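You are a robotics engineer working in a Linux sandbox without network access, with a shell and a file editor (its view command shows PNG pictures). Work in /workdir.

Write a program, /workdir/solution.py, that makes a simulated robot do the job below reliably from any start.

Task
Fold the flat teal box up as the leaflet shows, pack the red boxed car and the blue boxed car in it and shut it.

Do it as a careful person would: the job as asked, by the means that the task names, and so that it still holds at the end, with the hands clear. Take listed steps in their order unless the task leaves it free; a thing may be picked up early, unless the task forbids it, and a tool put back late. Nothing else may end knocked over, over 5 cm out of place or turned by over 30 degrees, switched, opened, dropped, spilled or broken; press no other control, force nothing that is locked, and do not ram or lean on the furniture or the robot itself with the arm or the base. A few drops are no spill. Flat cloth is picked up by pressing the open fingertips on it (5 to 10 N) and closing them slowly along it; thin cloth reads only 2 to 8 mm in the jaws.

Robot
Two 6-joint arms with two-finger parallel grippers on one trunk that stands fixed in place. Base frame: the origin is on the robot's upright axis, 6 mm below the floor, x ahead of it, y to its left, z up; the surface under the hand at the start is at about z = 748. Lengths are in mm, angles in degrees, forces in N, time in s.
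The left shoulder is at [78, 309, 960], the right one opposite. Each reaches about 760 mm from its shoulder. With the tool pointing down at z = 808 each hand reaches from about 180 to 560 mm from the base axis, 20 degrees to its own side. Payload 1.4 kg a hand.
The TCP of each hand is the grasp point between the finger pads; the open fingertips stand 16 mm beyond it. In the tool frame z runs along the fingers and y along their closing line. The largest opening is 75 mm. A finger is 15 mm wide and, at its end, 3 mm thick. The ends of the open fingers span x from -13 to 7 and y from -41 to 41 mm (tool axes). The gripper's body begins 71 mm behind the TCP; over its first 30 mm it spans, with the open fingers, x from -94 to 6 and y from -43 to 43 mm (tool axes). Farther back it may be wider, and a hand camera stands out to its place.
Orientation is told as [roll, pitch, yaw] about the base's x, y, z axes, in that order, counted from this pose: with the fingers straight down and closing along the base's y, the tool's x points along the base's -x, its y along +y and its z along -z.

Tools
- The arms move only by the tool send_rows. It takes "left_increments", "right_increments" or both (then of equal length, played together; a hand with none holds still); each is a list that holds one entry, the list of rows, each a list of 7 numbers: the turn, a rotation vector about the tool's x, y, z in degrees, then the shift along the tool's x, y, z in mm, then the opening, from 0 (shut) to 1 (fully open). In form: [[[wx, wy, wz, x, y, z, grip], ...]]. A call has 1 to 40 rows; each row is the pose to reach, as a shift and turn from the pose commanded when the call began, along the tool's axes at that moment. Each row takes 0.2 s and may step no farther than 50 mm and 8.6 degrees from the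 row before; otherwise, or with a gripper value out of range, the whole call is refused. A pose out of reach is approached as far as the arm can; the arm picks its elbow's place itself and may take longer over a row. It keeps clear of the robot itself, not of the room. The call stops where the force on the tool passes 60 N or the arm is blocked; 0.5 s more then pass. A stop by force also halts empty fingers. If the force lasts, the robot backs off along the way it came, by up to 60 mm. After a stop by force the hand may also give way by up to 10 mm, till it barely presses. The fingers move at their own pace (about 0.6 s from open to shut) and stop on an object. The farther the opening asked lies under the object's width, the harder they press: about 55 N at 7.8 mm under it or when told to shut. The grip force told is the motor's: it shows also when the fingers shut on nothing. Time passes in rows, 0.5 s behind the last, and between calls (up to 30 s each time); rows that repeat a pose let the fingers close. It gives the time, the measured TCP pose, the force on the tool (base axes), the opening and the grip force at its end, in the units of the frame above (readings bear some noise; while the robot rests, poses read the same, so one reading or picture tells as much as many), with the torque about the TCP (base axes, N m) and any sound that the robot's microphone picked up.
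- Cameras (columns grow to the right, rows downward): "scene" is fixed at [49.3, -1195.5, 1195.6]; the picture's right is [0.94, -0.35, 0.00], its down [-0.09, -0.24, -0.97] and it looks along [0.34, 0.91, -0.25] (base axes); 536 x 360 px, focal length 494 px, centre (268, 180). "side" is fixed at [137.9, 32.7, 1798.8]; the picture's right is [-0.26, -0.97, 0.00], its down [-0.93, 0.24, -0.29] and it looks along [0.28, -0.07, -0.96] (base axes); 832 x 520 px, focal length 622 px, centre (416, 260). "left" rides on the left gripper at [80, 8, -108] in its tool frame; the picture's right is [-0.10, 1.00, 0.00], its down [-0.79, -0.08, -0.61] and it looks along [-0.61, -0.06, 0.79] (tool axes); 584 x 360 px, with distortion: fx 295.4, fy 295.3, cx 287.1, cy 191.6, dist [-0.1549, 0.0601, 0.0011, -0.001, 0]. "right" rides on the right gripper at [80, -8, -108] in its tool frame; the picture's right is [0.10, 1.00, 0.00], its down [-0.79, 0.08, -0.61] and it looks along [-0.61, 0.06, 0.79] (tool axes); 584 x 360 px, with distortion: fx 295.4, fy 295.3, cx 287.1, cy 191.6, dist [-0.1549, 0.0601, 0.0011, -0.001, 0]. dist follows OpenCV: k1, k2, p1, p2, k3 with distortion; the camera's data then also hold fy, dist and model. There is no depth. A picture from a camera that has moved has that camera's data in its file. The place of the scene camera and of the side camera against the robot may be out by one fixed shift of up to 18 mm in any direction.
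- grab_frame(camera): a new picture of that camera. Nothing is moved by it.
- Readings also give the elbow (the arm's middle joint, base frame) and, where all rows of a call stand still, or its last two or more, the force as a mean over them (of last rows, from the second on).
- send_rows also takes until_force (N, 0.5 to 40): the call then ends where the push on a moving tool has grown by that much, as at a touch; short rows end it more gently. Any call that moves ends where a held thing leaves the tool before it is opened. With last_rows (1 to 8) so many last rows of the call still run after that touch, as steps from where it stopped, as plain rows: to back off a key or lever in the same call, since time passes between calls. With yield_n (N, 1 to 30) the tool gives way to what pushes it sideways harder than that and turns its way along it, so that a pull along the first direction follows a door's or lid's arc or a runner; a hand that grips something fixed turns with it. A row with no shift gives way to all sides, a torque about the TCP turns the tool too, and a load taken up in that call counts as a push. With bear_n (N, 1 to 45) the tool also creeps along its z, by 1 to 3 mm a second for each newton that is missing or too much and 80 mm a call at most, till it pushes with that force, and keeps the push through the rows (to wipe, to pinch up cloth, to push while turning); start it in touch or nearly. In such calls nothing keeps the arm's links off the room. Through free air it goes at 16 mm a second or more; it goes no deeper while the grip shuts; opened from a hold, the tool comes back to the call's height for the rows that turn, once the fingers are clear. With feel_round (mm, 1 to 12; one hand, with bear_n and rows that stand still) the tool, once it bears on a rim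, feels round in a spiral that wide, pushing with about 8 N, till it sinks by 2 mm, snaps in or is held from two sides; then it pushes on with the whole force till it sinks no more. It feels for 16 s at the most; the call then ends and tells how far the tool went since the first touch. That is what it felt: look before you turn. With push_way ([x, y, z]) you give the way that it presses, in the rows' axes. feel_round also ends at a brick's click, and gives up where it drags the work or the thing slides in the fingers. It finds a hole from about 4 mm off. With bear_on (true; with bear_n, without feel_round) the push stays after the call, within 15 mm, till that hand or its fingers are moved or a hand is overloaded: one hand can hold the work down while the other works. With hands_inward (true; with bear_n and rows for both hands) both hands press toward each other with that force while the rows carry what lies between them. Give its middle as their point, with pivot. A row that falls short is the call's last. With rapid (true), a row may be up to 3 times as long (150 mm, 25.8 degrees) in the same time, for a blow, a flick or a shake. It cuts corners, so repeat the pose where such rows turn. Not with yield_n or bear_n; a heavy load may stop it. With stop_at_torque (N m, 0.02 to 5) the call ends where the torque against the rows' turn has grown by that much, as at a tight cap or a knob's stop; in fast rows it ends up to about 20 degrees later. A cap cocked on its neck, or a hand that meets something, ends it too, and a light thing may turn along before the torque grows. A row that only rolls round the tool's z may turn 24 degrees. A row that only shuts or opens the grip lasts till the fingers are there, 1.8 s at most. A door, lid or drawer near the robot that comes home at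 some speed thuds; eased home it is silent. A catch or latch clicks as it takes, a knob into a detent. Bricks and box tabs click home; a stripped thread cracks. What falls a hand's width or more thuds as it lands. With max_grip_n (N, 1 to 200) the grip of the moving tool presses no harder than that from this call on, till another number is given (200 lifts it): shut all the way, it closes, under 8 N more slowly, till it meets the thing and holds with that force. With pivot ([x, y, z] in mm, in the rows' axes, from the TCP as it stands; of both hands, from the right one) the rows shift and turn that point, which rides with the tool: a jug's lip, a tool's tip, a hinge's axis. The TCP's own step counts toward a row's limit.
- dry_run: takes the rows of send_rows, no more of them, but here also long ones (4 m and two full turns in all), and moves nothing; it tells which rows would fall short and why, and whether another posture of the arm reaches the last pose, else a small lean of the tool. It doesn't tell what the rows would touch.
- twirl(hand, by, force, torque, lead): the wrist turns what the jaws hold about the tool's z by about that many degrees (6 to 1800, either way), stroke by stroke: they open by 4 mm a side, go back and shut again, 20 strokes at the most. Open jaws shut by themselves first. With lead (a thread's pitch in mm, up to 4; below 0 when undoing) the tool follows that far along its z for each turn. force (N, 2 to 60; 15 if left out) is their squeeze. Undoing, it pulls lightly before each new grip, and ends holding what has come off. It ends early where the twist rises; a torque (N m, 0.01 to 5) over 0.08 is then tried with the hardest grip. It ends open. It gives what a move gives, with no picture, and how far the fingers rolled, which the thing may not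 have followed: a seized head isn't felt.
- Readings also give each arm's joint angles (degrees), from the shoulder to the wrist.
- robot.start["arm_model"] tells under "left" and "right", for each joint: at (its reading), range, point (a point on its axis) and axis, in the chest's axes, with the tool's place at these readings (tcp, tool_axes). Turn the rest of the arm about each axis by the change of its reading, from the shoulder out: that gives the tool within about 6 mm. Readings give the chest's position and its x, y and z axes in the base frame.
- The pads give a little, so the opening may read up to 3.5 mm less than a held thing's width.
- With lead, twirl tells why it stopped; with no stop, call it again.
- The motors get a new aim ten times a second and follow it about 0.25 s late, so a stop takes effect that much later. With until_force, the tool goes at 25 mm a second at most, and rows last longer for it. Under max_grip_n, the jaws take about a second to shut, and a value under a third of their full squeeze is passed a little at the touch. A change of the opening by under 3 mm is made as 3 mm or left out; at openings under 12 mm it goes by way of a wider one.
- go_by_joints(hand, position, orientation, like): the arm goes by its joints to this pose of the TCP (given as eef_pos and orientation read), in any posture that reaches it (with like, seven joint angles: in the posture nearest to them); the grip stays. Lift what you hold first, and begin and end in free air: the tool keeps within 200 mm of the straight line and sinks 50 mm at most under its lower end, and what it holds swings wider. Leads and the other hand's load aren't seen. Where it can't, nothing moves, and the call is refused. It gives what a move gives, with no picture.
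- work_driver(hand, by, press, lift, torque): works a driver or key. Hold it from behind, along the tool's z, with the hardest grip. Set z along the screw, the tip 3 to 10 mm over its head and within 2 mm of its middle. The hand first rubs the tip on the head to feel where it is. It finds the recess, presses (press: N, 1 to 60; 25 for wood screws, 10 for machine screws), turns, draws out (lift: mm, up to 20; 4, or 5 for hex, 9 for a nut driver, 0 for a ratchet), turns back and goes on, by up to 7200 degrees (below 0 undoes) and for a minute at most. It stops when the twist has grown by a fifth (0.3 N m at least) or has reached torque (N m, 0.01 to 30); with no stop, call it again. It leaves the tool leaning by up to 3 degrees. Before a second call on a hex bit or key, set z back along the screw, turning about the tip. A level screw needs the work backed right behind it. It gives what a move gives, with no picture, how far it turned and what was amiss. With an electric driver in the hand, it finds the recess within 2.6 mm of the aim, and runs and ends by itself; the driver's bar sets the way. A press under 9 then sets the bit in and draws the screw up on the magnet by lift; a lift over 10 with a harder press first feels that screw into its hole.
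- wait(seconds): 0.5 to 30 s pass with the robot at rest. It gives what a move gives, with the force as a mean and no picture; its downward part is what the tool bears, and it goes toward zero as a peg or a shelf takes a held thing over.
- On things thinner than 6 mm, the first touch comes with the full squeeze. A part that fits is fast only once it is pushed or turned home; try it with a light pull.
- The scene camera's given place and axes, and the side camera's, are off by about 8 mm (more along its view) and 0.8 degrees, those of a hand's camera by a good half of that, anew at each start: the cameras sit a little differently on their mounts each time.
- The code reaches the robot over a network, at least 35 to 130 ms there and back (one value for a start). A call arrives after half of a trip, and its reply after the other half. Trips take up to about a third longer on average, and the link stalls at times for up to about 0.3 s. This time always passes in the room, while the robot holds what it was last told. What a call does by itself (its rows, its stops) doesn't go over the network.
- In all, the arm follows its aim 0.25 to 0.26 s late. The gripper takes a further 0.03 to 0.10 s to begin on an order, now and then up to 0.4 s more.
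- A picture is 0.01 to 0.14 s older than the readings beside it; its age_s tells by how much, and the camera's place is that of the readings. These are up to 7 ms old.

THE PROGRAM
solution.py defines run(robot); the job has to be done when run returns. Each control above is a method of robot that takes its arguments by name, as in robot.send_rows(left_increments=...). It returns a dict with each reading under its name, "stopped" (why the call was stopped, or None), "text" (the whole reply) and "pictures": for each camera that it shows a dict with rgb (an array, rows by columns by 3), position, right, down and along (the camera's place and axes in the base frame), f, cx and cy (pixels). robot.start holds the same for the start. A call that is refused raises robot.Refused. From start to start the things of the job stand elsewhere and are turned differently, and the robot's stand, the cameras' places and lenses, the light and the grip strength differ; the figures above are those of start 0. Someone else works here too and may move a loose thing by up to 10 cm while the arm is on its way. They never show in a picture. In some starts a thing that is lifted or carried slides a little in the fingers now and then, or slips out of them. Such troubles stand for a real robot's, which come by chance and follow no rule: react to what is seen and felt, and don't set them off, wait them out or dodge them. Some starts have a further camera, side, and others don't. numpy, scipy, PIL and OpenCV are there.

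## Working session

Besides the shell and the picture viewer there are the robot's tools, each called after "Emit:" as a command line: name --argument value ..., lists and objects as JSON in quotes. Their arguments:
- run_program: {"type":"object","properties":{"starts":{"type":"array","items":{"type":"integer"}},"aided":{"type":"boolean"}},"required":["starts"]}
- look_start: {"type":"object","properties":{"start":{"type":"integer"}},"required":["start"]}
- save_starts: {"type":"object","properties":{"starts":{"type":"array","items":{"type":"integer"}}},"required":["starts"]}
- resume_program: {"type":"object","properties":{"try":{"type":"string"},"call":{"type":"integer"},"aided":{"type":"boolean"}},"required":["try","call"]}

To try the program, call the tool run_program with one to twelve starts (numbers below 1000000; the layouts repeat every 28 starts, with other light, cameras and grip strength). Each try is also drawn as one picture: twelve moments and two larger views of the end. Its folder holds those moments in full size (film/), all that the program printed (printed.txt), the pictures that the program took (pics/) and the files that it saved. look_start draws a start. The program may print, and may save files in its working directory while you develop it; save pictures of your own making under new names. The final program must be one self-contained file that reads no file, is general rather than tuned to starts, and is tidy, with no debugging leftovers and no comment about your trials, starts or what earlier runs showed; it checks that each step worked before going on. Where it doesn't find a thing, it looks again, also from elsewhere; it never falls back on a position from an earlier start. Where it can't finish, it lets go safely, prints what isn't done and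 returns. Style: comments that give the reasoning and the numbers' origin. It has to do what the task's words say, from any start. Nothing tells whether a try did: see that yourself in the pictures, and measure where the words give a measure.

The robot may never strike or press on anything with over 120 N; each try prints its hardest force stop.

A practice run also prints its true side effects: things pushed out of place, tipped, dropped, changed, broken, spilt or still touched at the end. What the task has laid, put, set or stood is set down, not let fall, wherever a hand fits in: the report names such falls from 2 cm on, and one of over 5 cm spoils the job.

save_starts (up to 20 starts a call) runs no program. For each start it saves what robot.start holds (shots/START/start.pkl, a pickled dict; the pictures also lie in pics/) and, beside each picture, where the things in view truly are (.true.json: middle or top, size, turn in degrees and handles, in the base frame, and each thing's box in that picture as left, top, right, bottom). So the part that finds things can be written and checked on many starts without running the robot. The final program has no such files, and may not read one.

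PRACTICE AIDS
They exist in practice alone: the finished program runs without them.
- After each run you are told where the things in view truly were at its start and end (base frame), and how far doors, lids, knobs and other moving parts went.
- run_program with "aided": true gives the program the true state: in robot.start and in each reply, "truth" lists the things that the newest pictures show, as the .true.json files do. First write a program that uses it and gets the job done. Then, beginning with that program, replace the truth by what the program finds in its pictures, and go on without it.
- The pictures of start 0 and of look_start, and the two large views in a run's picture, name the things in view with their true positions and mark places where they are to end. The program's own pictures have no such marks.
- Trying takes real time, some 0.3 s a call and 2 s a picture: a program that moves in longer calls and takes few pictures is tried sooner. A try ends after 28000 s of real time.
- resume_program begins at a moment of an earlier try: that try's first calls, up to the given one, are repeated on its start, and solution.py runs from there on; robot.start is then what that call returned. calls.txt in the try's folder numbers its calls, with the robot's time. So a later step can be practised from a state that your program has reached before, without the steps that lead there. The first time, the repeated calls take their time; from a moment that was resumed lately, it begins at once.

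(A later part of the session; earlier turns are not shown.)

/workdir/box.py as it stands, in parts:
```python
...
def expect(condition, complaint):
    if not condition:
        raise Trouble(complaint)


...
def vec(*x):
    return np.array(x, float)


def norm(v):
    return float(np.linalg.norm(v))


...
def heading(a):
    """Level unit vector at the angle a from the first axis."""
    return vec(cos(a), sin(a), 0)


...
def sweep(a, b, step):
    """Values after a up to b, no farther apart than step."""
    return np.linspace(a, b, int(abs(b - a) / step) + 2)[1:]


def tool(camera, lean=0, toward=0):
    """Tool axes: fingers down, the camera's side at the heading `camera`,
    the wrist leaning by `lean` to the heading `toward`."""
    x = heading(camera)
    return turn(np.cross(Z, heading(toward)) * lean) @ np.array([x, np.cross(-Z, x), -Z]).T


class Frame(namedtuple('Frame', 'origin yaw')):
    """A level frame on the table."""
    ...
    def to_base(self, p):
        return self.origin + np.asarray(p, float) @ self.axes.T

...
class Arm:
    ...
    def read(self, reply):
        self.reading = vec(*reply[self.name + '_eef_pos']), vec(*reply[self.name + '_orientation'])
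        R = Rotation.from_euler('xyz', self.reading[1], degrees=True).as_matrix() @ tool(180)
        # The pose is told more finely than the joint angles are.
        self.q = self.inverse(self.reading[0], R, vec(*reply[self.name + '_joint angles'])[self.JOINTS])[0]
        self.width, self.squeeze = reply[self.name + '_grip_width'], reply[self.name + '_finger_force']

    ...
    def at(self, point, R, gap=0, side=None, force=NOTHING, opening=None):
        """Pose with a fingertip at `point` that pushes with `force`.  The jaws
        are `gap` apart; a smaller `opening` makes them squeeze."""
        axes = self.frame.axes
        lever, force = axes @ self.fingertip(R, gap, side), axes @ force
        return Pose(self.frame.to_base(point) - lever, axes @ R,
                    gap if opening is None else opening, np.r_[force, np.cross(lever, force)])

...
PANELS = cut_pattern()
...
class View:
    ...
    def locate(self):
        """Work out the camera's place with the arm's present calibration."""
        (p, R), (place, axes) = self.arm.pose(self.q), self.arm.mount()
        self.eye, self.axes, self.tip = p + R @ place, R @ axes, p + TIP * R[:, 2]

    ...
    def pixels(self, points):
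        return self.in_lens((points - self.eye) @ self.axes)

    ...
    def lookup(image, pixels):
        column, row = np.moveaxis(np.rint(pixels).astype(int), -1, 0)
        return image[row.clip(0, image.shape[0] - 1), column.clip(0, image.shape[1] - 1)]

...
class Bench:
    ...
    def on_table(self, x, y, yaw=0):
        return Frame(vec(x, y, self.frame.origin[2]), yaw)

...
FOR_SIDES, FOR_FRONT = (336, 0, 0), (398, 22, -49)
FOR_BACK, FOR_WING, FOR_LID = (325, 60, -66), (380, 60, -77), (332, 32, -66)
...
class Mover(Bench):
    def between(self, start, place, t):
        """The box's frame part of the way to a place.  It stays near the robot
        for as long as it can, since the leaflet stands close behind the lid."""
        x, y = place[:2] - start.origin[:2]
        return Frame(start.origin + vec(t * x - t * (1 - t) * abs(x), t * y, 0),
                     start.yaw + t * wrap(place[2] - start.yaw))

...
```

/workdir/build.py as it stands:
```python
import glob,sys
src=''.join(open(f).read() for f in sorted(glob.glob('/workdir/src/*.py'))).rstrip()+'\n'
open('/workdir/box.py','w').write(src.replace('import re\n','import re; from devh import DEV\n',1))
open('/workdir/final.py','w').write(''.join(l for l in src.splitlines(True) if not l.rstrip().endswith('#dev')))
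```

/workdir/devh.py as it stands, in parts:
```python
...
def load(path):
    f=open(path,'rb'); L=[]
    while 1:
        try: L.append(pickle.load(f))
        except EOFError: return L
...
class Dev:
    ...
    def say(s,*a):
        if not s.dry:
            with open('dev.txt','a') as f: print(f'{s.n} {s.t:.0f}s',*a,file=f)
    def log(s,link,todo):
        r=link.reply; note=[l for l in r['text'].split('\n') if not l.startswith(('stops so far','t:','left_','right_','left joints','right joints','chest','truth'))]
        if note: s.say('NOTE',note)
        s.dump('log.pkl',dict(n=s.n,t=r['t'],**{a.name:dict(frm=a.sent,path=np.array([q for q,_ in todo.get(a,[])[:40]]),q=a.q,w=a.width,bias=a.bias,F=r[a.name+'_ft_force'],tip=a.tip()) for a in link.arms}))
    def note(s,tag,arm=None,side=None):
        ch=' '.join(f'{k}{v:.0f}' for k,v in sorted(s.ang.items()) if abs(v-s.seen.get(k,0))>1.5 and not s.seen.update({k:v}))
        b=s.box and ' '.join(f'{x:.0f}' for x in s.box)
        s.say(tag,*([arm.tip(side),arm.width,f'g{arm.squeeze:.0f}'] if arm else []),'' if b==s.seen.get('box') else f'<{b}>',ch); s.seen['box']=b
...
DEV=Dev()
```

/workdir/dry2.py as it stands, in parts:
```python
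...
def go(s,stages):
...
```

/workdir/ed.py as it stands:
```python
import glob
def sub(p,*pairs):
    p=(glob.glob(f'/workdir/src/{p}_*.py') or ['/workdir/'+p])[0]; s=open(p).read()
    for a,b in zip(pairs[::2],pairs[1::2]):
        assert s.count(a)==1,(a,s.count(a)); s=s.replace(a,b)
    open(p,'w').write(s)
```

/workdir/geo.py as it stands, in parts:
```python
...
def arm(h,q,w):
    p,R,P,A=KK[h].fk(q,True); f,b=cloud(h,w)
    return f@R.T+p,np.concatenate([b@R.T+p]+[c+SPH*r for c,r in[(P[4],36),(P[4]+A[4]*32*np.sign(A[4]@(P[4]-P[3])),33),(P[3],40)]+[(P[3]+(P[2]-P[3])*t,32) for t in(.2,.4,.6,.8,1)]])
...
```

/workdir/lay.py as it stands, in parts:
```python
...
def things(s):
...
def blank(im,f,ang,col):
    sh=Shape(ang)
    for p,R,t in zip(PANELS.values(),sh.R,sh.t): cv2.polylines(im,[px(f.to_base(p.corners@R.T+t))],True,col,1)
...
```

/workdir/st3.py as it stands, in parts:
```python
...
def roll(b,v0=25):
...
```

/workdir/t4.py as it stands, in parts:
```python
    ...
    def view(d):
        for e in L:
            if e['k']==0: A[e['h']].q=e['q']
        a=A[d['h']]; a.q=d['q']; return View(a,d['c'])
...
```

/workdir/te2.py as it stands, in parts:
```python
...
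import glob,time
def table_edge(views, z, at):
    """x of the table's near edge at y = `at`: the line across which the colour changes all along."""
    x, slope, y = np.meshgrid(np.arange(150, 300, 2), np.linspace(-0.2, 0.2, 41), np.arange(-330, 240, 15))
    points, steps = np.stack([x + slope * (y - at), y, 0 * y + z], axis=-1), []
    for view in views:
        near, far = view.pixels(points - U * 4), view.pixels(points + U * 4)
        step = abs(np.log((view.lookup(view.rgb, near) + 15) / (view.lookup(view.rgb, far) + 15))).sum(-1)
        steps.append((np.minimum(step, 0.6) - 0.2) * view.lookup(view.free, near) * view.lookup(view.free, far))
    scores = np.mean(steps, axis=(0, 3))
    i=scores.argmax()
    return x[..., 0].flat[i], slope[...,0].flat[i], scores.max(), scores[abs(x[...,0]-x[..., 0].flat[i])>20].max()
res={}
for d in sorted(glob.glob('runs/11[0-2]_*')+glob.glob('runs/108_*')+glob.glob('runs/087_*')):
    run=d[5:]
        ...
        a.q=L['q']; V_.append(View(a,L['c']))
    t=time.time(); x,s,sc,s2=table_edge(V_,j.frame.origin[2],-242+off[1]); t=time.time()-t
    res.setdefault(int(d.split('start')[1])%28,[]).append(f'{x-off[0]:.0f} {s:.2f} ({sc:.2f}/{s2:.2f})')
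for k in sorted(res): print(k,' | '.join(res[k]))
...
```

```bash
cd /workdir && python - <<'EOF'
s=open('te2.py').read()
a=s.index('        step = abs'); b=s.index('    i=scores')
s=s[:a]+'''        light = np.log(view.rgb[..., 0] + 15)
        steps.append(np.clip(view.lookup(light, far) - view.lookup(light, near), -0.25, 0.25) * view.lookup(view.free, near))
    scores = np.mean(steps, axis=(0, 3))*10
'''+s[b:]
open('te2.py','w').write(s)
EOF
python te2.py
```

```text
0 162 -0.04 (0.26/0.24) | 162 -0.04 (0.31/0.30)
1 167 0.04 (0.65/0.22) | 167 0.04 (0.67/0.28)
2 302 0.14 (0.28/0.19) | 302 0.16 (0.36/0.19)
3 158 0.05 (0.62/0.25) | 162 0.04 (0.67/0.25)
4 303 0.20 (0.24/0.19) | 306 0.20 (0.22/0.16)
5 221 -0.03 (0.68/0.27) | 221 -0.03 (0.67/0.25)
6 159 0.12 (0.50/0.20) | 161 0.12 (0.48/0.22) | 160 0.12 (0.49/0.22)
7 183 0.10 (0.49/0.18) | 181 0.11 (0.68/0.28)
8 228 0.06 (0.81/0.27) | 229 0.05 (0.84/0.39)
9 228 -0.09 (0.81/0.29) | 229 -0.09 (0.77/0.27)
10 210 0.03 (0.71/0.33)
11 252 -0.09 (0.85/0.34) | 251 -0.10 (0.85/0.31)
12 151 -0.03 (0.24/0.17)
13 151 -0.03 (0.20/0.20)
14 162 0.09 (0.70/0.20) | 161 0.10 (0.68/0.20)
15 232 -0.10 (0.68/0.24) | 229 -0.09 (0.75/0.33)
16 147 0.02 (0.34/0.23) | 148 0.02 (0.31/0.22) | 149 0.01 (0.29/0.23)
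17 294 -0.11 (0.34/0.33)
18 159 0.11 (0.60/0.18)
19 179 -0.08 (0.34/0.21) | 180 -0.09 (0.32/0.21) | 180 -0.10 (0.40/0.19)
20 194 0.07 (0.76/0.29) | 195 0.06 (0.68/0.43)
21 197 -0.02 (0.51/0.17) | 198 -0.02 (0.48/0.18) | 196 -0.01 (0.54/0.19)
22 146 0.01 (0.39/0.26) | 289 0.09 (0.58/0.39) | 151 -0.02 (0.25/0.18)
23 231 -0.14 (0.67/0.31) | 233 -0.15 (0.68/0.32) | 233 -0.15 (0.65/0.27)
24 146 -0.02 (0.47/0.24) | 146 -0.02 (0.41/0.23) | 150 -0.03 (0.38/0.23)
25 151 -0.07 (0.38/0.20) | 152 -0.07 (0.36/0.21) | 152 -0.07 (0.33/0.21) | 152 -0.06 (0.29/0.22)
26 174 0.04 (0.55/0.17) | 181 0.02 (0.28/0.17)
27 146 -0.01 (0.42/0.23) | 143 0.00 (0.32/0.19)
0.07720136642456055
```

```bash
cd /workdir && cat > e1.py <<'EOF'
from ed import sub
s=open('src/f_cars.py').read()
s=s.rstrip('\n')+'''


def table_edge(views, blank, y):
    """x of the table's near edge at this y: the line in front of the blank
    across which the pictures darken from the wood to the floor."""
    x, slope, along = np.meshgrid(np.arange(150, 271, 2), np.linspace(-0.2, 0.2, 41), np.arange(-90, 480, 15))
    points, scores = np.stack([x + slope * along, y + along, 0 * x + blank.origin[2]], axis=-1), 0
    for view in views:
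        near, far, light = view.pixels(points - U * 4), view.pixels(points + U * 4), np.log(view.rgb[..., 0] + 15)
        scores += np.sum(np.clip(view.lookup(light, far) - view.lookup(light, near), -0.25, 0.25)
                         * view.lookup(view.free, near), axis=-1)
    corners = blank.to_base(np.vstack([panel.corners for panel in PANELS.values()]))
    overhang = np.max(x[..., :1] + slope[..., :1] * (corners[:, 1] - y) - corners[:, 0], axis=-1)
    return x[..., 0].flat[np.argmax(scores * (overhang < 20))]

'''
open('src/f_cars.py','w').write(s)
s=open('te2.py').read()
a=s.index('def table_edge'); b=s.index('res={}')
s=s[:a]+s[b:]
s=s.replace("x,s,sc,s2=table_edge(V_,j.frame.origin[2],-242+off[1])","x=table_edge(V_,j.frame,-242+off[1])").replace(" {s:.2f} ({sc:.2f}/{s2:.2f})","")
s=s.replace("glob.glob('runs/087_*')","glob.glob('runs/08[0-9]_*')+glob.glob('runs/09[0-9]_*')+glob.glob('runs/10[0-7]_*')")
open('te2.py','w').write(s)
EOF
python e1.py && python build.py && python te2.py
```

```text
0 162 | 162
1 169 | 171
2 162 | 164 | 164
3 162 | 162
4 168 | 165 | 178
5 225 | 221
6 159 | 159 | 160
7 183 | 183 | 181
8 232 | 228 | 227
9 228 | 229
10 209 | 210
11 252 | 248 | 251
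12 154 | 155
13 163 | 157
14 162 | 161
15 232 | 231
16 147 | 147 | 148 | 149
17 152 | 152
18 162 | 161
19 179 | 179 | 180 | 176
20 196 | 197
21 197 | 198 | 196
22 146 | 151 | 149
23 235 | 233 | 231
24 146 | 146 | 150
25 151 | 152 | 152 | 152
26 180 | 179
27 144 | 143
0.05774354934692383
```

```bash
cd /workdir && cat > t2.py <<'EOF'
from box import *
def outline(names):
    P=[]
    for n in names:
        c=PANELS[n].corners
        for a,b in zip(c,np.roll(c,1,0)): P+=list(np.linspace(a,b,20))
    return np.array(P)
def gap(P,x,y):
    d=abs(P[:,:2]-(x,y))-(19.5,46); return (np.linalg.norm(np.maximum(d,0),axis=1)+np.minimum(d.max(1),0)).min()
full=outline(['lid','right wing','flap','back wall']); up=outline(['lid','flap'])
for x,y in ((248,-242),(265,-242),(265,-252),(284,-242),(284,-262),(284,-272)):
    r=[]
    for a,b,O in ((FOR_SIDES,FOR_FRONT,full),(FOR_FRONT,FOR_BACK,full),(FOR_BACK,FOR_WING,full),(FOR_WING,FOR_BACK,up)):
        r.append(min(gap(Mover.between(None,Frame(vec(*a[:2],0),a[2]),vec(*b),t).to_base(O),x,y) for t in np.linspace(0,1,21)))
    print(x,y,np.round(r))
EOF
python t2.py; python - <<'EOF'
import lay
for s in (5,8,9,11,15,23): print(s,[(t['name'][:8],t['centre'][:2]) for t in lay.things(s)[2] if 'centre' in t and -400<t['centre'][1]<-200 and t['centre'][0]<460])
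EOF
```

```text
248 -242 [156.  50.  42.  76.]
265 -242 [139.  34.  26.  60.]
265 -252 [142.  39.  31.  63.]
284 -242 [121.  17.  12.  42.]
284 -262 [127.  33.  31.  50.]
284 -272 [131.  42.  41.  55.]
5 []
8 [('crank pu', [364.0, -321.0])]
9 [('crank pu', [377.0, -361.0])]
11 [('crank pu', [406.0, -325.0])]
15 [('carburet', [378.0, -335.0]), ('crank pu', [377.0, -255.0])]
23 [('crank pu', [389.0, -368.0]), ('crank pu', array([ 389.4, -367.8]))]
```

```bash
cd /workdir && cat > e1.py <<'EOF'
from ed import sub
sub('g','''        self.cars = {}

''','''        self.cars = {}
        self.edge = 0                                   # x of the table's edge where the blue car is to wait

''','''            view.locate()
''','''            view.locate()
        self.edge = table_edge(views, self.frame, WAITING['blue'][1])
        DEV.say('edge', self.edge)  #dev
''',"""Find the flat blank and the cars, and calibrate""","""Find the flat blank, the cars and the table's edge, and calibrate""",
'''(540, 210, 200, 5, 150, 340))
''','''(540, 210, 200, 5, 150, 340))
# Where the cars wait (x, y, the camera's heading), clear of the box at every stage.
WAITING = {'red': (492, 215, 180), 'blue': (248, -242, 270)}
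''')
sub('h','''# Where the cars wait (x, y, the camera's heading), clear of the box in all of them.
WAITING = {'red': (492, 215, 180), 'blue': (248, -242, 270)}
''','','''        goal = self.on_table(x, y, camera)
''','''        inward = max(0, self.edge + 32 - x)             # all of it on the table, and still clear of the lid
        goal = self.on_table(x + inward, y - 0.6 * inward, camera)
''','''        for t in sweep(0, 1, 0.2):
            arm.frame = self.between''','''        for t in np.linspace(0, 1, 6):
            arm.frame = self.between''')
sub('b','''                order -= 2.05
''','''                expect(self.width < order + 1.1, 'what is between the fingers stands askew')
                order -= 2.05
''')
sub('i','''        for v in (-10, 25, -35):
            R, spot = tool(180, 44), vec(-77, v, 43)
            right.go(right.at(spot + Z * 35, R), right.at(spot + Z * 14, R), rest=1)
            right.go(right.at(spot, R), right.at(spot, R, force=-Z * 28), step=6, rest=2)
            DEV.note('home', right)  #dev
            right.go(right.at(spot, R), right.at(spot + Z * 16, R), right.at(spot + (25, 0, 45), R))
''','''        for v in (-10, 25, -35):
            self.press_front(right, v, 180)
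''','''    def lock_tabs(self):
        """With the tabs over their slots, a press on the wall's top drives them
        in.  The sloping backs of the fingers lie across it, so they can't miss."""
''','''    @staticmethod
    def press_front(arm, v, camera):
        """Press on the front's top.  The sloping backs of the fingers lie across it, so they can't miss."""
        R, spot = tool(camera, 44, camera - 180), vec(-66.5, v, 43) + heading(camera) * 10.5
        arm.go(arm.at(spot + Z * 35, R), arm.at(spot + Z * 14, R), rest=1)
        arm.go(arm.at(spot, R), arm.at(spot, R, force=-Z * 28), step=6, rest=2)
        DEV.note('home', arm)  #dev
        arm.go(arm.at(spot, R), arm.at(spot + Z * 16, R), arm.at(spot + Z * 45 - heading(camera) * 25, R))

    def lock_tabs(self):
        """With the tabs over their slots, a press on the wall's top drives them in."""
''')
sub('j','''        expect(self.angles['back wall'] > 28, 'the back wall does not stay up')
''','''        expect(self.angles['back wall'] > 28, 'the back wall does not stay up')
        self.press_front(self.left, 0, 330)             # as the box's handle, it may have worked its way up
''')
EOF
python e1.py && python build.py && python dry2.py | grep -v "^6 shut"; python - <<'EOF'
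import re,glob
from devh import *
# largest excess of width over order in the calibration nips
worst=[]
for d in sorted(glob.glob('runs/11[0-2]_*')):
    L={r['n']:r for r in load(d+'/log.pkl')}; prev=None
    for m in re.finditer(r'^(\d+) \d+s nip ([\d.]+) ([\d.]+) ([\d.]+)',open(d+'/dev.txt').read(),re.M):
        n=int(m[1])
        if prev!=n-2 and n-2 in L:
            h='left' if len(L[n]['left']['path']) else 'right'
            worst.append((round(L[n-2][h]['w']-(float(m[2])+3.05),2),d[5:],n))
        prev=n
print(len(worst),sorted(worst)[-12:])
EOF
```

```text
6 lay_out:1888 put_aside:1364 carry_car:1329 r 12/30 tip[-187. -232.   19.] shelf-1
6 fold_front:1924 roll_inner_wall:1677 l 1/2 tip[-56.  25.  23.] hands-2
6 fold_front:1924 roll_inner_wall:1683 l 1/2 tip[-57.  25.  21.] hands-2
6 fold_front:1924 roll_inner_wall:1685 l 2/12 tip[-65.  25.  21.] hands-2
6 fold_front:1925 lock_tabs:1709 r 2/6 tip[-77. -55.  43.] box right wall-0
6 fold_front:1925 lock_tabs:1711 r 0/7 tip[-77. -55.  43.] box right wall-0
6 fold_front:1925 lock_tabs:1720 r 0/12 tip[-77. -55.  43.] box right wall-0
6 fold_front:1925 lock_tabs:1725 press_front:1698 r 2/15 tip[-77. -35.  43.] box right wall-5
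6 fold_front:1925 lock_tabs:1725 press_front:1700 r 0/15 tip[-77. -35.  43.] box right wall-5
6 fold_front:1925 lock_tabs:1725 press_front:1697 r 3/4 tip[-77. -35.  57.] box right wall-5
rows,calls,pictures [2125, 292, 44] time 600.2
340 [(0.63, '112_start331', 108), (0.63, '112_start331', 369), (0.63, '112_start332', 105), (0.63, '112_start332', 443), (0.63, '112_start332', 457), (0.68, '111_start314', 82), (0.68, '111_start322', 428), (0.68, '112_start314', 84), (0.7, '110_start312', 395), (0.7, '111_start316', 507), (0.73, '111_start313', 67), (1.45, '112_start319', 456)]
```

Emit:
run_program --starts '[347,351,359,344,345,341,326,336,337,338,339,340]' --aided true

```text
start 347: the program ran to its end; ended at 1279 s after 615 calls; force stops 0; side effects: none; picture: runs/113_start347/film.png
truly, at the start (base frame, mm): flat teal box middle [431.0, 50.0, 746.0], turned -77.0 degrees; boxed car middle [522.0, 270.0, 759.0], turned 51.0 degrees; flat teal box inside top [433.0, 51.0, 748.0], turned -77.0 degrees; boxed car middle [559.0, -209.0, 760.0], turned 80.0 degrees; block battery middle [282.0, 507.0, 755.0], turned -85.0 degrees; battery cover middle [289.0, 428.0, 757.0], turned -85.0 degrees; square mast middle [425.0, 480.0, 824.0], turned -85.0 degrees; knurled top nut middle [266.0, 581.0, 756.0], turned -175.0 degrees; white lamp pod middle [254.0, 670.0, 757.0], turned -85.0 degrees; carburetor middle [409.0, -405.0, 758.0], turned -85.0 degrees; crank pulley middle [406.0, -325.0, 753.0], turned -85.0 degrees; start tree base middle [405.0, 649.0, 764.0], turned -85.0 degrees; finned valve cover middle [518.0, -395.0, 754.0], turned -85.0 degrees; intake manifold middle [516.0, -315.0, 757.0], turned -85.0 degrees; start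 tree leaflet middle [603.0, 666.0, 878.0], turned -85.0 degrees; flat teal box left front ear middle [319.0, 125.0, 746.0], turned to -0.0 degrees (shut 90.0, open 0.0)
truly, at the end (base frame, mm): flat teal box middle [333.0, 36.0, 746.0], turned -157.0 degrees; boxed car middle [362.0, 44.0, 762.0], turned -67.0 degrees; flat teal box inside top [333.0, 35.0, 748.0], turned -157.0 degrees; boxed car middle [309.0, 4.0, 781.0], turned -66.0 degrees; flat teal box lid flap middle [420.0, -168.0, 839.0], turned to 64.5 degrees (shut 90.0, open 0.0); flat teal box right lid wing middle [330.0, -140.0, 809.0], turned to 89.5 degrees (shut 90.0, open 0.0); crank pulley middle [406.0, -325.0, 753.0], turned -85.0 degrees; flat teal box lid middle [398.0, -116.0, 794.0], turned to -1.1 degrees (shut 90.0, open 0.0); flat teal box wall top middle [307.0, 97.0, 790.0], turned to 86.1 degrees (shut 90.0, open 0.0); flat teal box left front ear middle [352.0, 116.0, 768.0], turned to 89.5 degrees (shut 90.0, open 0.0); flat teal box front wall middle [305.0, 100.0, 768.0], turned to 89.3 degrees (shut 90.0, open 0.0); flat teal box inner wall middle [308.0, 93.0, 769.0], turned to 92.9 degrees (shut 90.0, open 0.0); battery cover middle [289.0, 428.0, 757.0], turned -85.0 degrees; carburetor middle [409.0, -405.0, 758.0], turned -85.0 degrees; flat teal box right front ear middle [261.0, 77.0, 768.0], turned to 89.5 degrees (shut 90.0, open 0.0); flat teal box left lid wing middle [461.0, -83.0, 809.0], turned to 93.5 degrees (shut 90.0, open 0.0)
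truly, parts that move: flat teal box left front ear turns from 90 (shut) to 0 (open) degrees: -0 at the start, -58.9 to 150.9 on the way, 89.5 at the end; flat teal box left side turns from 90 (shut) to 0 (open) degrees: 0 at the start, 0 to 155.5 on the way, 89.1 at the end; flat teal box right front ear turns from 90 (shut) to 0 (open) degrees: -0 at the start, -2.5 to 145.6 on the way, 89.5 at the end; flat teal box left back ear turns from 90 (shut) to 0 (open) degrees: 0 at the start, -58.9 to 172 on the way, 90.6 at the end; flat teal box front wall turns from 90 (shut) to 0 (open) degrees: -0 at the start, -0 to 90.7 on the way, 89.3 at the end; flat teal box wall top turns from 90 (shut) to 0 (open) degrees: -0 at the start, -0 to 89.3 on the way, 86.1 at the end; flat teal box inner wall turns from 90 (shut) to 0 (open) degrees: 0 at the start, 0 to 119.8 on the way, 92.9 at the end; flat teal box back wall turns from 90 (shut) to 0 (open) degrees: -0 at the start, -0.7 to 88.7 on the way, 26.9 at the end
FAILED 9

start 351: the program ran to its end; ended at 878 s after 469 calls; force stops 0; side effects: none; picture: runs/113_start351/film.png
truly, at the start (base frame, mm): flat teal box middle [441.0, 126.0, 743.0], turned -82.0 degrees; boxed car middle [302.0, 301.0, 755.0], turned -27.0 degrees; flat teal box inside top [442.0, 126.0, 744.0], turned -82.0 degrees; boxed car middle [479.0, -93.0, 755.0], turned 3.0 degrees; flat teal box left front ear middle [335.0, 210.0, 743.0], turned to -0.0 degrees (shut 90.0, open 0.0); carburetor middle [378.0, -335.0, 754.0], turned -85.0 degrees; flat teal box left side middle [427.0, 223.0, 743.0], turned to 0.0 degrees (shut 90.0, open 0.0); crank pulley middle [377.0, -255.0, 750.0], turned -85.0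 degrees; flat teal box front wall middle [351.0, 113.0, 743.0], turned to -0.0 degrees (shut 90.0, open 0.0); flat teal box wall top middle [326.0, 110.0, 743.0], turned to -0.0 degrees (shut 90.0, open 0.0); flat teal box inner wall middle [302.0, 107.0, 743.0], turned to 0.0 degrees (shut 90.0, open 0.0); finned valve cover middle [488.0, -326.0, 751.0], turned -85.0 degrees; flat teal box left back ear middle [516.0, 235.0, 743.0], turned to 0.0 degrees (shut 90.0, open 0.0); battery cover middle [266.0, 499.0, 754.0], turned -85.0 degrees; square mast middle [402.0, 550.0, 823.0], turned -85.0 degrees; intake manifold middle [486.0, -246.0, 753.0], turned -85.0 degrees
truly, at the end (base frame, mm): flat teal box middle [336.0, 36.0, 743.0], turned -156.0 degrees; boxed car middle [365.0, 43.0, 758.0], turned -66.0 degrees; flat teal box inside top [336.0, 34.0, 744.0], turned -156.0 degrees; boxed car middle [311.0, 17.0, 758.0], turned 114.0 degrees; crank pulley middle [377.0, -255.0, 750.0], turned -85.0 degrees; carburetor middle [378.0, -335.0, 754.0], turned -85.0 degrees; flat teal box wall top middle [308.0, 96.0, 786.0], turned to 88.5 degrees (shut 90.0, open 0.0); flat teal box left front ear middle [354.0, 116.0, 765.0], turned to 89.5 degrees (shut 90.0, open 0.0); flat teal box front wall middle [307.0, 99.0, 765.0], turned to 89.3 degrees (shut 90.0, open 0.0); flat teal box inner wall middle [310.0, 92.0, 765.0], turned to 90.6 degrees (shut 90.0, open 0.0); flat teal box lid flap middle [312.0, 88.0, 766.0], turned to 85.4 degrees (shut 90.0, open 0.0); intake manifold middle [486.0, -246.0, 753.0], turned -85.0 degrees; flat teal box right front ear middle [263.0, 75.0, 765.0], turned to 89.5 degrees (shut 90.0, open 0.0); finned valve cover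 middle [488.0, -326.0, 751.0], turned -85.0 degrees; flat teal box right back ear middle [315.0, -46.0, 765.0], turned to 89.3 degrees (shut 90.0, open 0.0); flat teal box left side middle [406.0, 67.0, 765.0], turned to 89.3 degrees (shut 90.0, open 0.0)
truly, parts that move: flat teal box left front ear turns from 90 (shut) to 0 (open) degrees: -0 at the start, -50.5 to 139.2 on the way, 89.5 at the end; flat teal box left side turns from 90 (shut) to 0 (open) degrees: 0 at the start, 0 to 152.9 on the way, 89.3 at the end; flat teal box front wall turns from 90 (shut) to 0 (open) degrees: -0 at the start, -0 to 90.7 on the way, 89.3 at the end; flat teal box wall top turns from 90 (shut) to 0 (open) degrees: -0 at the start, -0 to 89.8 on the way, 88.5 at the end; flat teal box inner wall turns from 90 (shut) to 0 (open) degrees: 0 at the start, 0 to 120.3 on the way, 90.6 at the end; flat teal box left back ear turns from 90 (shut) to 0 (open) degrees: 0 at the start, -50.4 to 172 on the way, 89.3 at the end; flat teal box back wall turns from 90 (shut) to 0 (open) degrees: -0 at the start, -0.7 to 90.6 on the way, 87.1 at the end; flat teal box right front ear turns from 90 (shut) to 0 (open) degrees: -0 at the start, -0 to 145.4 on the way, 89.5 at the end

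start 359: the program ran to its end; ended at 835 s after 459 calls; force stops 0; side effects: none; picture: runs/113_start359/film.png
truly, at the start (base frame, mm): flat teal box middle [390.0, 33.0, 739.0], turned -60.0 degrees; boxed car middle [359.0, 291.0, 751.0], turned -158.0 degrees; flat teal box inside top [391.0, 34.0, 740.0], turned -60.0 degrees; boxed car middle [378.0, -188.0, 751.0], turned -164.0 degrees; flat teal box right front ear middle [358.0, -98.0, 739.0], turned to -0.0 degrees (shut 90.0, open 0.0); flat teal box inner wall middle [268.0, -36.0, 739.0], turned to 0.0 degrees (shut 90.0, open 0.0); flat teal box wall top middle [290.0, -24.0, 739.0], turned to -0.0 degrees (shut 90.0, open 0.0); square mast middle [386.0, 437.0, 821.0], turned -83.0 degrees; flat teal box front wall middle [311.0, -12.0, 739.0], turned to -0.0 degrees (shut 90.0, open 0.0); block battery middle [242.0, 461.0, 748.0], turned -83.0 degrees; knurled top nut middle [224.0, 534.0, 749.0], turned -173.0 degrees; flat teal box right side middle [439.0, -52.0, 739.0], turned to 0.0 degrees (shut 90.0, open 0.0); battery cover middle [252.0, 381.0, 750.0], turned -83.0 degrees; flat teal box left front ear middle [261.0, 72.0, 739.0], turned to -0.0 degrees (shut 90.0, open 0.0); white lamp pod middle [210.0, 623.0, 749.0], turned -83.0 degrees; start tree base middle [361.0, 606.0, 757.0], turned -83.0 degrees
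truly, at the end (base frame, mm): flat teal box middle [332.0, 41.0, 739.0], turned -159.0 degrees; boxed car middle [363.0, 46.0, 754.0], turned 111.0 degrees; flat teal box inside top [332.0, 40.0, 740.0], turned -159.0 degrees; boxed car middle [303.0, 26.0, 754.0], turned -70.0 degrees; square mast middle [386.0, 437.0, 821.0], turned -83.0 degrees; battery cover middle [252.0, 381.0, 750.0], turned -83.0 degrees; flat teal box wall top middle [308.0, 103.0, 782.0], turned to 88.6 degrees (shut 90.0, open 0.0); crank pulley middle [389.0, -368.0, 746.0], turned -83.0 degrees; flat teal box left front ear middle [355.0, 120.0, 761.0], turned to 89.5 degrees (shut 90.0, open 0.0); flat teal box front wall middle [307.0, 106.0, 761.0], turned to 89.3 degrees (shut 90.0, open 0.0); flat teal box inner wall middle [310.0, 99.0, 761.0], turned to 90.4 degrees (shut 90.0, open 0.0); flat teal box lid flap middle [311.0, 95.0, 761.0], turned to 85.0 degrees (shut 90.0, open 0.0); flat teal box right front ear middle [262.0, 85.0, 761.0], turned to 89.5 degrees (shut 90.0, open 0.0); flat teal box right back ear middle [306.0, -39.0, 761.0], turned to 89.4 degrees (shut 90.0, open 0.0); block battery middle [242.0, 461.0, 748.0], turned -83.0 degrees; carburetor middle [393.0, -448.0, 749.0], turned -83.0 degrees
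truly, parts that move: flat teal box right front ear turns from 90 (shut) to 0 (open) degrees: -0 at the start, -0 to 146.9 on the way, 89.5 at the end; flat teal box inner wall turns from 90 (shut) to 0 (open) degrees: 0 at the start, 0 to 119.8 on the way, 90.4 at the end; flat teal box wall top turns from 90 (shut) to 0 (open) degrees: -0 at the start, -0 to 89.9 on the way, 88.6 at the end; flat teal box front wall turns from 90 (shut) to 0 (open) degrees: -0 at the start, -0 to 90.7 on the way, 89.3 at the end; flat teal box right side turns from 90 (shut) to 0 (open) degrees: 0 at the start, 0 to 129.3 on the way, 89.4 at the end; flat teal box left front ear turns from 90 (shut) to 0 (open) degrees: -0 at the start, -41.6 to 149.1 on the way, 89.5 at the end; flat teal box left back ear turns from 90 (shut) to 0 (open) degrees: 0 at the start, -41.6 to 169.7 on the way, 89.4 at the end; flat teal box left side turns from 90 (shut) to 0 (open) degrees: 0 at the start, 0 to 150.7 on the way, 89.4 at the end

start 344: the program ran to its end; ended at 983 s after 556 calls; force stops 0; side effects: none; picture: runs/113_start344/film.png
truly, at the start (base frame, mm): flat teal box middle [438.0, 54.0, 739.0], turned -74.0 degrees; boxed car middle [377.0, 239.0, 753.0], turned 134.0 degrees; flat teal box inside top [440.0, 55.0, 741.0], turned -74.0 degrees; boxed car middle [518.0, -223.0, 753.0], turned -34.0 degrees; carburetor middle [352.0, -401.0, 750.0], turned -95.0 degrees; finned valve cover middle [462.0, -410.0, 747.0], turned -95.0 degrees; flat teal box left front ear middle [322.0, 123.0, 739.0], turned to -0.0 degrees (shut 90.0, open 0.0); crank pulley middle [364.0, -321.0, 747.0], turned -95.0 degrees; flat teal box left side middle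 [411.0, 148.0, 739.0], turned to 0.0 degrees (shut 90.0, open 0.0); intake manifold middle [473.0, -330.0, 750.0], turned -95.0 degrees; flat teal box wall top middle [327.0, 22.0, 739.0], turned to -0.0 degrees (shut 90.0, open 0.0); flat teal box inner wall middle [304.0, 15.0, 739.0], turned to 0.0 degrees (shut 90.0, open 0.0); flat teal box front wall middle [351.0, 29.0, 739.0], turned to -0.0 degrees (shut 90.0, open 0.0); model engine leaflet middle [630.0, -554.0, 870.0], turned -95.0 degrees; flat teal box left back ear middle [498.0, 173.0, 739.0], turned to 0.0 degrees (shut 90.0, open 0.0); flat teal box right front ear middle [376.0, -66.0, 739.0], turned to -0.0 degrees (shut 90.0, open 0.0)
truly, at the end (base frame, mm): flat teal box middle [335.0, 45.0, 739.0], turned -157.0 degrees; boxed car middle [364.0, 52.0, 756.0], turned 114.0 degrees; flat teal box inside top [335.0, 44.0, 741.0], turned -157.0 degrees; boxed car middle [314.0, 15.0, 756.0], turned 112.0 degrees; crank pulley middle [364.0, -321.0, 747.0], turned -95.0 degrees; flat teal box wall top middle [309.0, 106.0, 782.0], turned to 88.4 degrees (shut 90.0, open 0.0); flat teal box left front ear middle [354.0, 126.0, 761.0], turned to 89.5 degrees (shut 90.0, open 0.0); carburetor middle [352.0, -401.0, 750.0], turned -95.0 degrees; flat teal box front wall middle [307.0, 109.0, 761.0], turned to 89.3 degrees (shut 90.0, open 0.0); flat teal box inner wall middle [310.0, 103.0, 761.0], turned to 90.6 degrees (shut 90.0, open 0.0); flat teal box lid flap middle [312.0, 98.0, 761.0], turned to 85.0 degrees (shut 90.0, open 0.0); battery cover middle [375.0, 440.0, 750.0], turned -95.0 degrees; intake manifold middle [473.0, -330.0, 750.0], turned -95.0 degrees; flat teal box right front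 ear middle [263.0, 86.0, 761.0], turned to 89.5 degrees (shut 90.0, open 0.0); flat teal box left side middle [405.0, 76.0, 761.0], turned to 89.5 degrees (shut 90.0, open 0.0); flat teal box left lid wing middle [402.0, 69.0, 764.0], turned to 91.7 degrees (shut 90.0, open 0.0)
truly, parts that move: flat teal box left front ear turns from 90 (shut) to 0 (open) degrees: -0 at the start, -54.3 to 138.4 on the way, 89.5 at the end; flat teal box left side turns from 90 (shut) to 0 (open) degrees: 0 at the start, 0 to 154.5 on the way, 89.5 at the end; flat teal box wall top turns from 90 (shut) to 0 (open) degrees: -0 at the start, -0 to 89.8 on the way, 88.4 at the end; flat teal box inner wall turns from 90 (shut) to 0 (open) degrees: 0 at the start, 0 to 121.4 on the way, 90.6 at the end; flat teal box front wall turns from 90 (shut) to 0 (open) degrees: -0 at the start, -0 to 90.7 on the way, 89.3 at the end; flat teal box left back ear turns from 90 (shut) to 0 (open) degrees: 0 at the start, -54.2 to 171.2 on the way, 89.4 at the end; flat teal box right front ear turns from 90 (shut) to 0 (open) degrees: -0 at the start, -6.3 to 148.6 on the way, 89.5 at the end; flat teal box back wall turns from 90 (shut) to 0 (open) degrees: -0 at the start, -0.8 to 90.6 on the way, 87.2 at the end

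start 345: the program ran to its end; ended at 959 s after 533 calls; force stops 0; side effects: none; picture: runs/113_start345/film.png
truly, at the start (base frame, mm): flat teal box middle [420.0, 21.0, 739.0], turned -75.0 degrees; boxed car middle [446.0, 237.0, 752.0], turned 171.0 degrees; flat teal box inside top [421.0, 22.0, 741.0], turned -75.0 degrees; boxed car middle [377.0, -180.0, 752.0], turned 25.0 degrees; square mast middle [419.0, 443.0, 830.0], turned -87.0 degrees; knurled top nut middle [262.0, 548.0, 750.0], turned -177.0 degrees; block battery middle [276.0, 474.0, 748.0], turned -87.0 degrees; flat teal box right front ear middle [356.0, -97.0, 739.0], turned to -0.0 degrees (shut 90.0, open 0.0); start tree base middle [403.0, 612.0, 760.0], turned -87.0 degrees; battery cover middle [281.0, 394.0, 752.0], turned -87.0 degrees; flat teal box inner wall middle [284.0, -15.0, 739.0], turned to 0.0 degrees (shut 90.0, open 0.0); flat teal box wall top middle [308.0, -9.0, 739.0], turned to -0.0 degrees (shut 90.0, open 0.0); white lamp pod middle [253.0, 638.0, 750.0], turned -87.0 degrees; flat teal box front wall middle [332.0, -2.0, 739.0], turned to -0.0 degrees (shut 90.0, open 0.0); flat teal box right side middle [445.0, -73.0, 739.0], turned to 0.0 degrees (shut 90.0, open 0.0); flat teal box left front ear middle [305.0, 92.0, 739.0], turned to -0.0 degrees (shut 90.0, open 0.0)
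truly, at the end (base frame, mm): flat teal box middle [332.0, 38.0, 739.0], turned -158.0 degrees; boxed car middle [361.0, 48.0, 755.0], turned 112.0 degrees; flat teal box inside top [332.0, 36.0, 741.0], turned -158.0 degrees; boxed car middle [304.0, 24.0, 755.0], turned 111.0 degrees; battery cover middle [281.0, 394.0, 752.0], turned -87.0 degrees; square mast middle [419.0, 443.0, 830.0], turned -87.0 degrees; crank pulley middle [377.0, -361.0, 747.0], turned -87.0 degrees; flat teal box wall top middle [307.0, 99.0, 783.0], turned to 89.4 degrees (shut 90.0, open 0.0); flat teal box left front ear middle [353.0, 117.0, 761.0], turned to 89.5 degrees (shut 90.0, open 0.0); flat teal box front wall middle [306.0, 102.0, 761.0], turned to 89.3 degrees (shut 90.0, open 0.0); flat teal box inner wall middle [308.0, 95.0, 761.0], turned to 89.6 degrees (shut 90.0, open 0.0); flat teal box lid flap middle [310.0, 91.0, 759.0], turned to 84.0 degrees (shut 90.0, open 0.0); flat teal box right front ear middle [261.0, 80.0, 761.0], turned to 89.5 degrees (shut 90.0, open 0.0); carburetor middle [377.0, -442.0, 751.0], turned -87.0 degrees; intake manifold middle [487.0, -355.0, 750.0], turned -87.0 degrees; block battery middle [276.0, 474.0, 748.0], turned -87.0 degrees
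truly, parts that move: flat teal box right front ear turns from 90 (shut) to 0 (open) degrees: -0 at the start, -0 to 145.9 on the way, 89.5 at the end; flat teal box inner wall turns from 90 (shut) to 0 (open) degrees: 0 at the start, 0 to 119.1 on the way, 89.6 at the end; flat teal box wall top turns from 90 (shut) to 0 (open) degrees: -0 at the start, -0 to 91 on the way, 89.4 at the end; flat teal box front wall turns from 90 (shut) to 0 (open) degrees: -0 at the start, -0 to 90.7 on the way, 89.3 at the end; flat teal box right side turns from 90 (shut) to 0 (open) degrees: 0 at the start, 0 to 126.2 on the way, 89.7 at the end; flat teal box left front ear turns from 90 (shut) to 0 (open) degrees: -0 at the start, -69.2 to 141.4 on the way, 89.5 at the end; flat teal box left side turns from 90 (shut) to 0 (open) degrees: 0 at the start, 0 to 158.1 on the way, 89.7 at the end; flat teal box left back ear turns from 90 (shut) to 0 (open) degrees: 0 at the start, -69.2 to 172 on the way, 89.3 at the end

start 341: the program ran to its end; ended at 864 s after 453 calls; force stops 0; side effects: none; picture: runs/113_start341/film.png
truly, at the start (base frame, mm): flat teal box middle [419.0, -65.0, 744.0], turned -105.0 degrees; boxed car middle [456.0, 181.0, 756.0], turned -36.0 degrees; flat teal box inside top [420.0, -66.0, 746.0], turned -105.0 degrees; boxed car middle [394.0, -236.0, 756.0], turned -73.0 degrees; square mast middle [442.0, 400.0, 828.0], turned -88.0 degrees; flat teal box right front ear middle [304.0, -137.0, 744.0], turned to -0.0 degrees (shut 90.0, open 0.0); block battery middle [300.0, 436.0, 753.0], turned -88.0 degrees; knurled top nut middle [288.0, 511.0, 754.0], turned -178.0 degrees; battery cover middle [303.0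, 356.0, 756.0], turned -88.0 degrees; flat teal box right side middle [394.0, -160.0, 744.0], turned to 0.0 degrees (shut 90.0, open 0.0); flat teal box front wall middle [331.0, -42.0, 744.0], turned to -0.0 degrees (shut 90.0, open 0.0); flat teal box wall top middle [307.0, -36.0, 744.0], turned to -0.0 degrees (shut 90.0, open 0.0); flat teal box inner wall middle [283.0, -30.0, 744.0], turned to 0.0 degrees (shut 90.0, open 0.0); white lamp pod middle [282.0, 600.0, 755.0], turned -88.0 degrees; flat teal box right back ear middle [481.0, -183.0, 744.0], turned to 0.0 degrees (shut 90.0, open 0.0); start tree base middle [431.0, 570.0, 763.0], turned -88.0 degrees
truly, at the end (base frame, mm): flat teal box middle [333.0, 32.0, 744.0], turned -156.0 degrees; boxed car middle [364.0, 41.0, 759.0], turned -66.0 degrees; flat teal box inside top [334.0, 30.0, 746.0], turned -156.0 degrees; boxed car middle [308.0, 15.0, 759.0], turned 114.0 degrees; battery cover middle [303.0, 356.0, 756.0], turned -88.0 degrees; square mast middle [442.0, 400.0, 828.0], turned -88.0 degrees; flat teal box wall top middle [306.0, 92.0, 787.0], turned to 89.6 degrees (shut 90.0, open 0.0); flat teal box left front ear middle [352.0, 112.0, 766.0], turned to 89.5 degrees (shut 90.0, open 0.0); crank pulley middle [377.0, -402.0, 751.0], turned -88.0 degrees; flat teal box front wall middle [305.0, 95.0, 766.0], turned to 89.3 degrees (shut 90.0, open 0.0); flat teal box inner wall middle [308.0, 88.0, 766.0], turned to 89.4 degrees (shut 90.0, open 0.0); flat teal box lid flap middle [310.0, 84.0, 765.0], turned to 84.4 degrees (shut 90.0, open 0.0); block battery middle [300.0, 436.0, 753.0], turned -88.0 degrees; flat teal box right front ear middle [261.0, 71.0, 766.0], turned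 to 89.5 degrees (shut 90.0, open 0.0); flat teal box right back ear middle [313.0, -50.0, 766.0], turned to 89.3 degrees (shut 90.0, open 0.0); flat teal box left side middle [403.0, 63.0, 766.0], turned to 89.7 degrees (shut 90.0, open 0.0)
truly, parts that move: flat teal box right front ear turns from 90 (shut) to 0 (open) degrees: -0 at the start, -0 to 146.7 on the way, 89.5 at the end; flat teal box right side turns from 90 (shut) to 0 (open) degrees: 0 at the start, 0 to 131.4 on the way, 89.7 at the end; flat teal box front wall turns from 90 (shut) to 0 (open) degrees: -0 at the start, -0 to 90.7 on the way, 89.3 at the end; flat teal box wall top turns from 90 (shut) to 0 (open) degrees: -0 at the start, -0 to 91 on the way, 89.6 at the end; flat teal box inner wall turns from 90 (shut) to 0 (open) degrees: 0 at the start, 0 to 119.6 on the way, 89.4 at the end; flat teal box right back ear turns from 90 (shut) to 0 (open) degrees: 0 at the start, -0.5 to 172 on the way, 89.3 at the end; flat teal box left front ear turns from 90 (shut) to 0 (open) degrees: -0 at the start, -48.4 to 150.9 on the way, 89.5 at the end; flat teal box left side turns from 90 (shut) to 0 (open) degrees: 0 at the start, 0 to 152.3 on the way, 89.7 at the end

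start 326: the program ran to its end; ended at 936 s after 515 calls; force stops 0; side effects: none; picture: runs/113_start326/film.png
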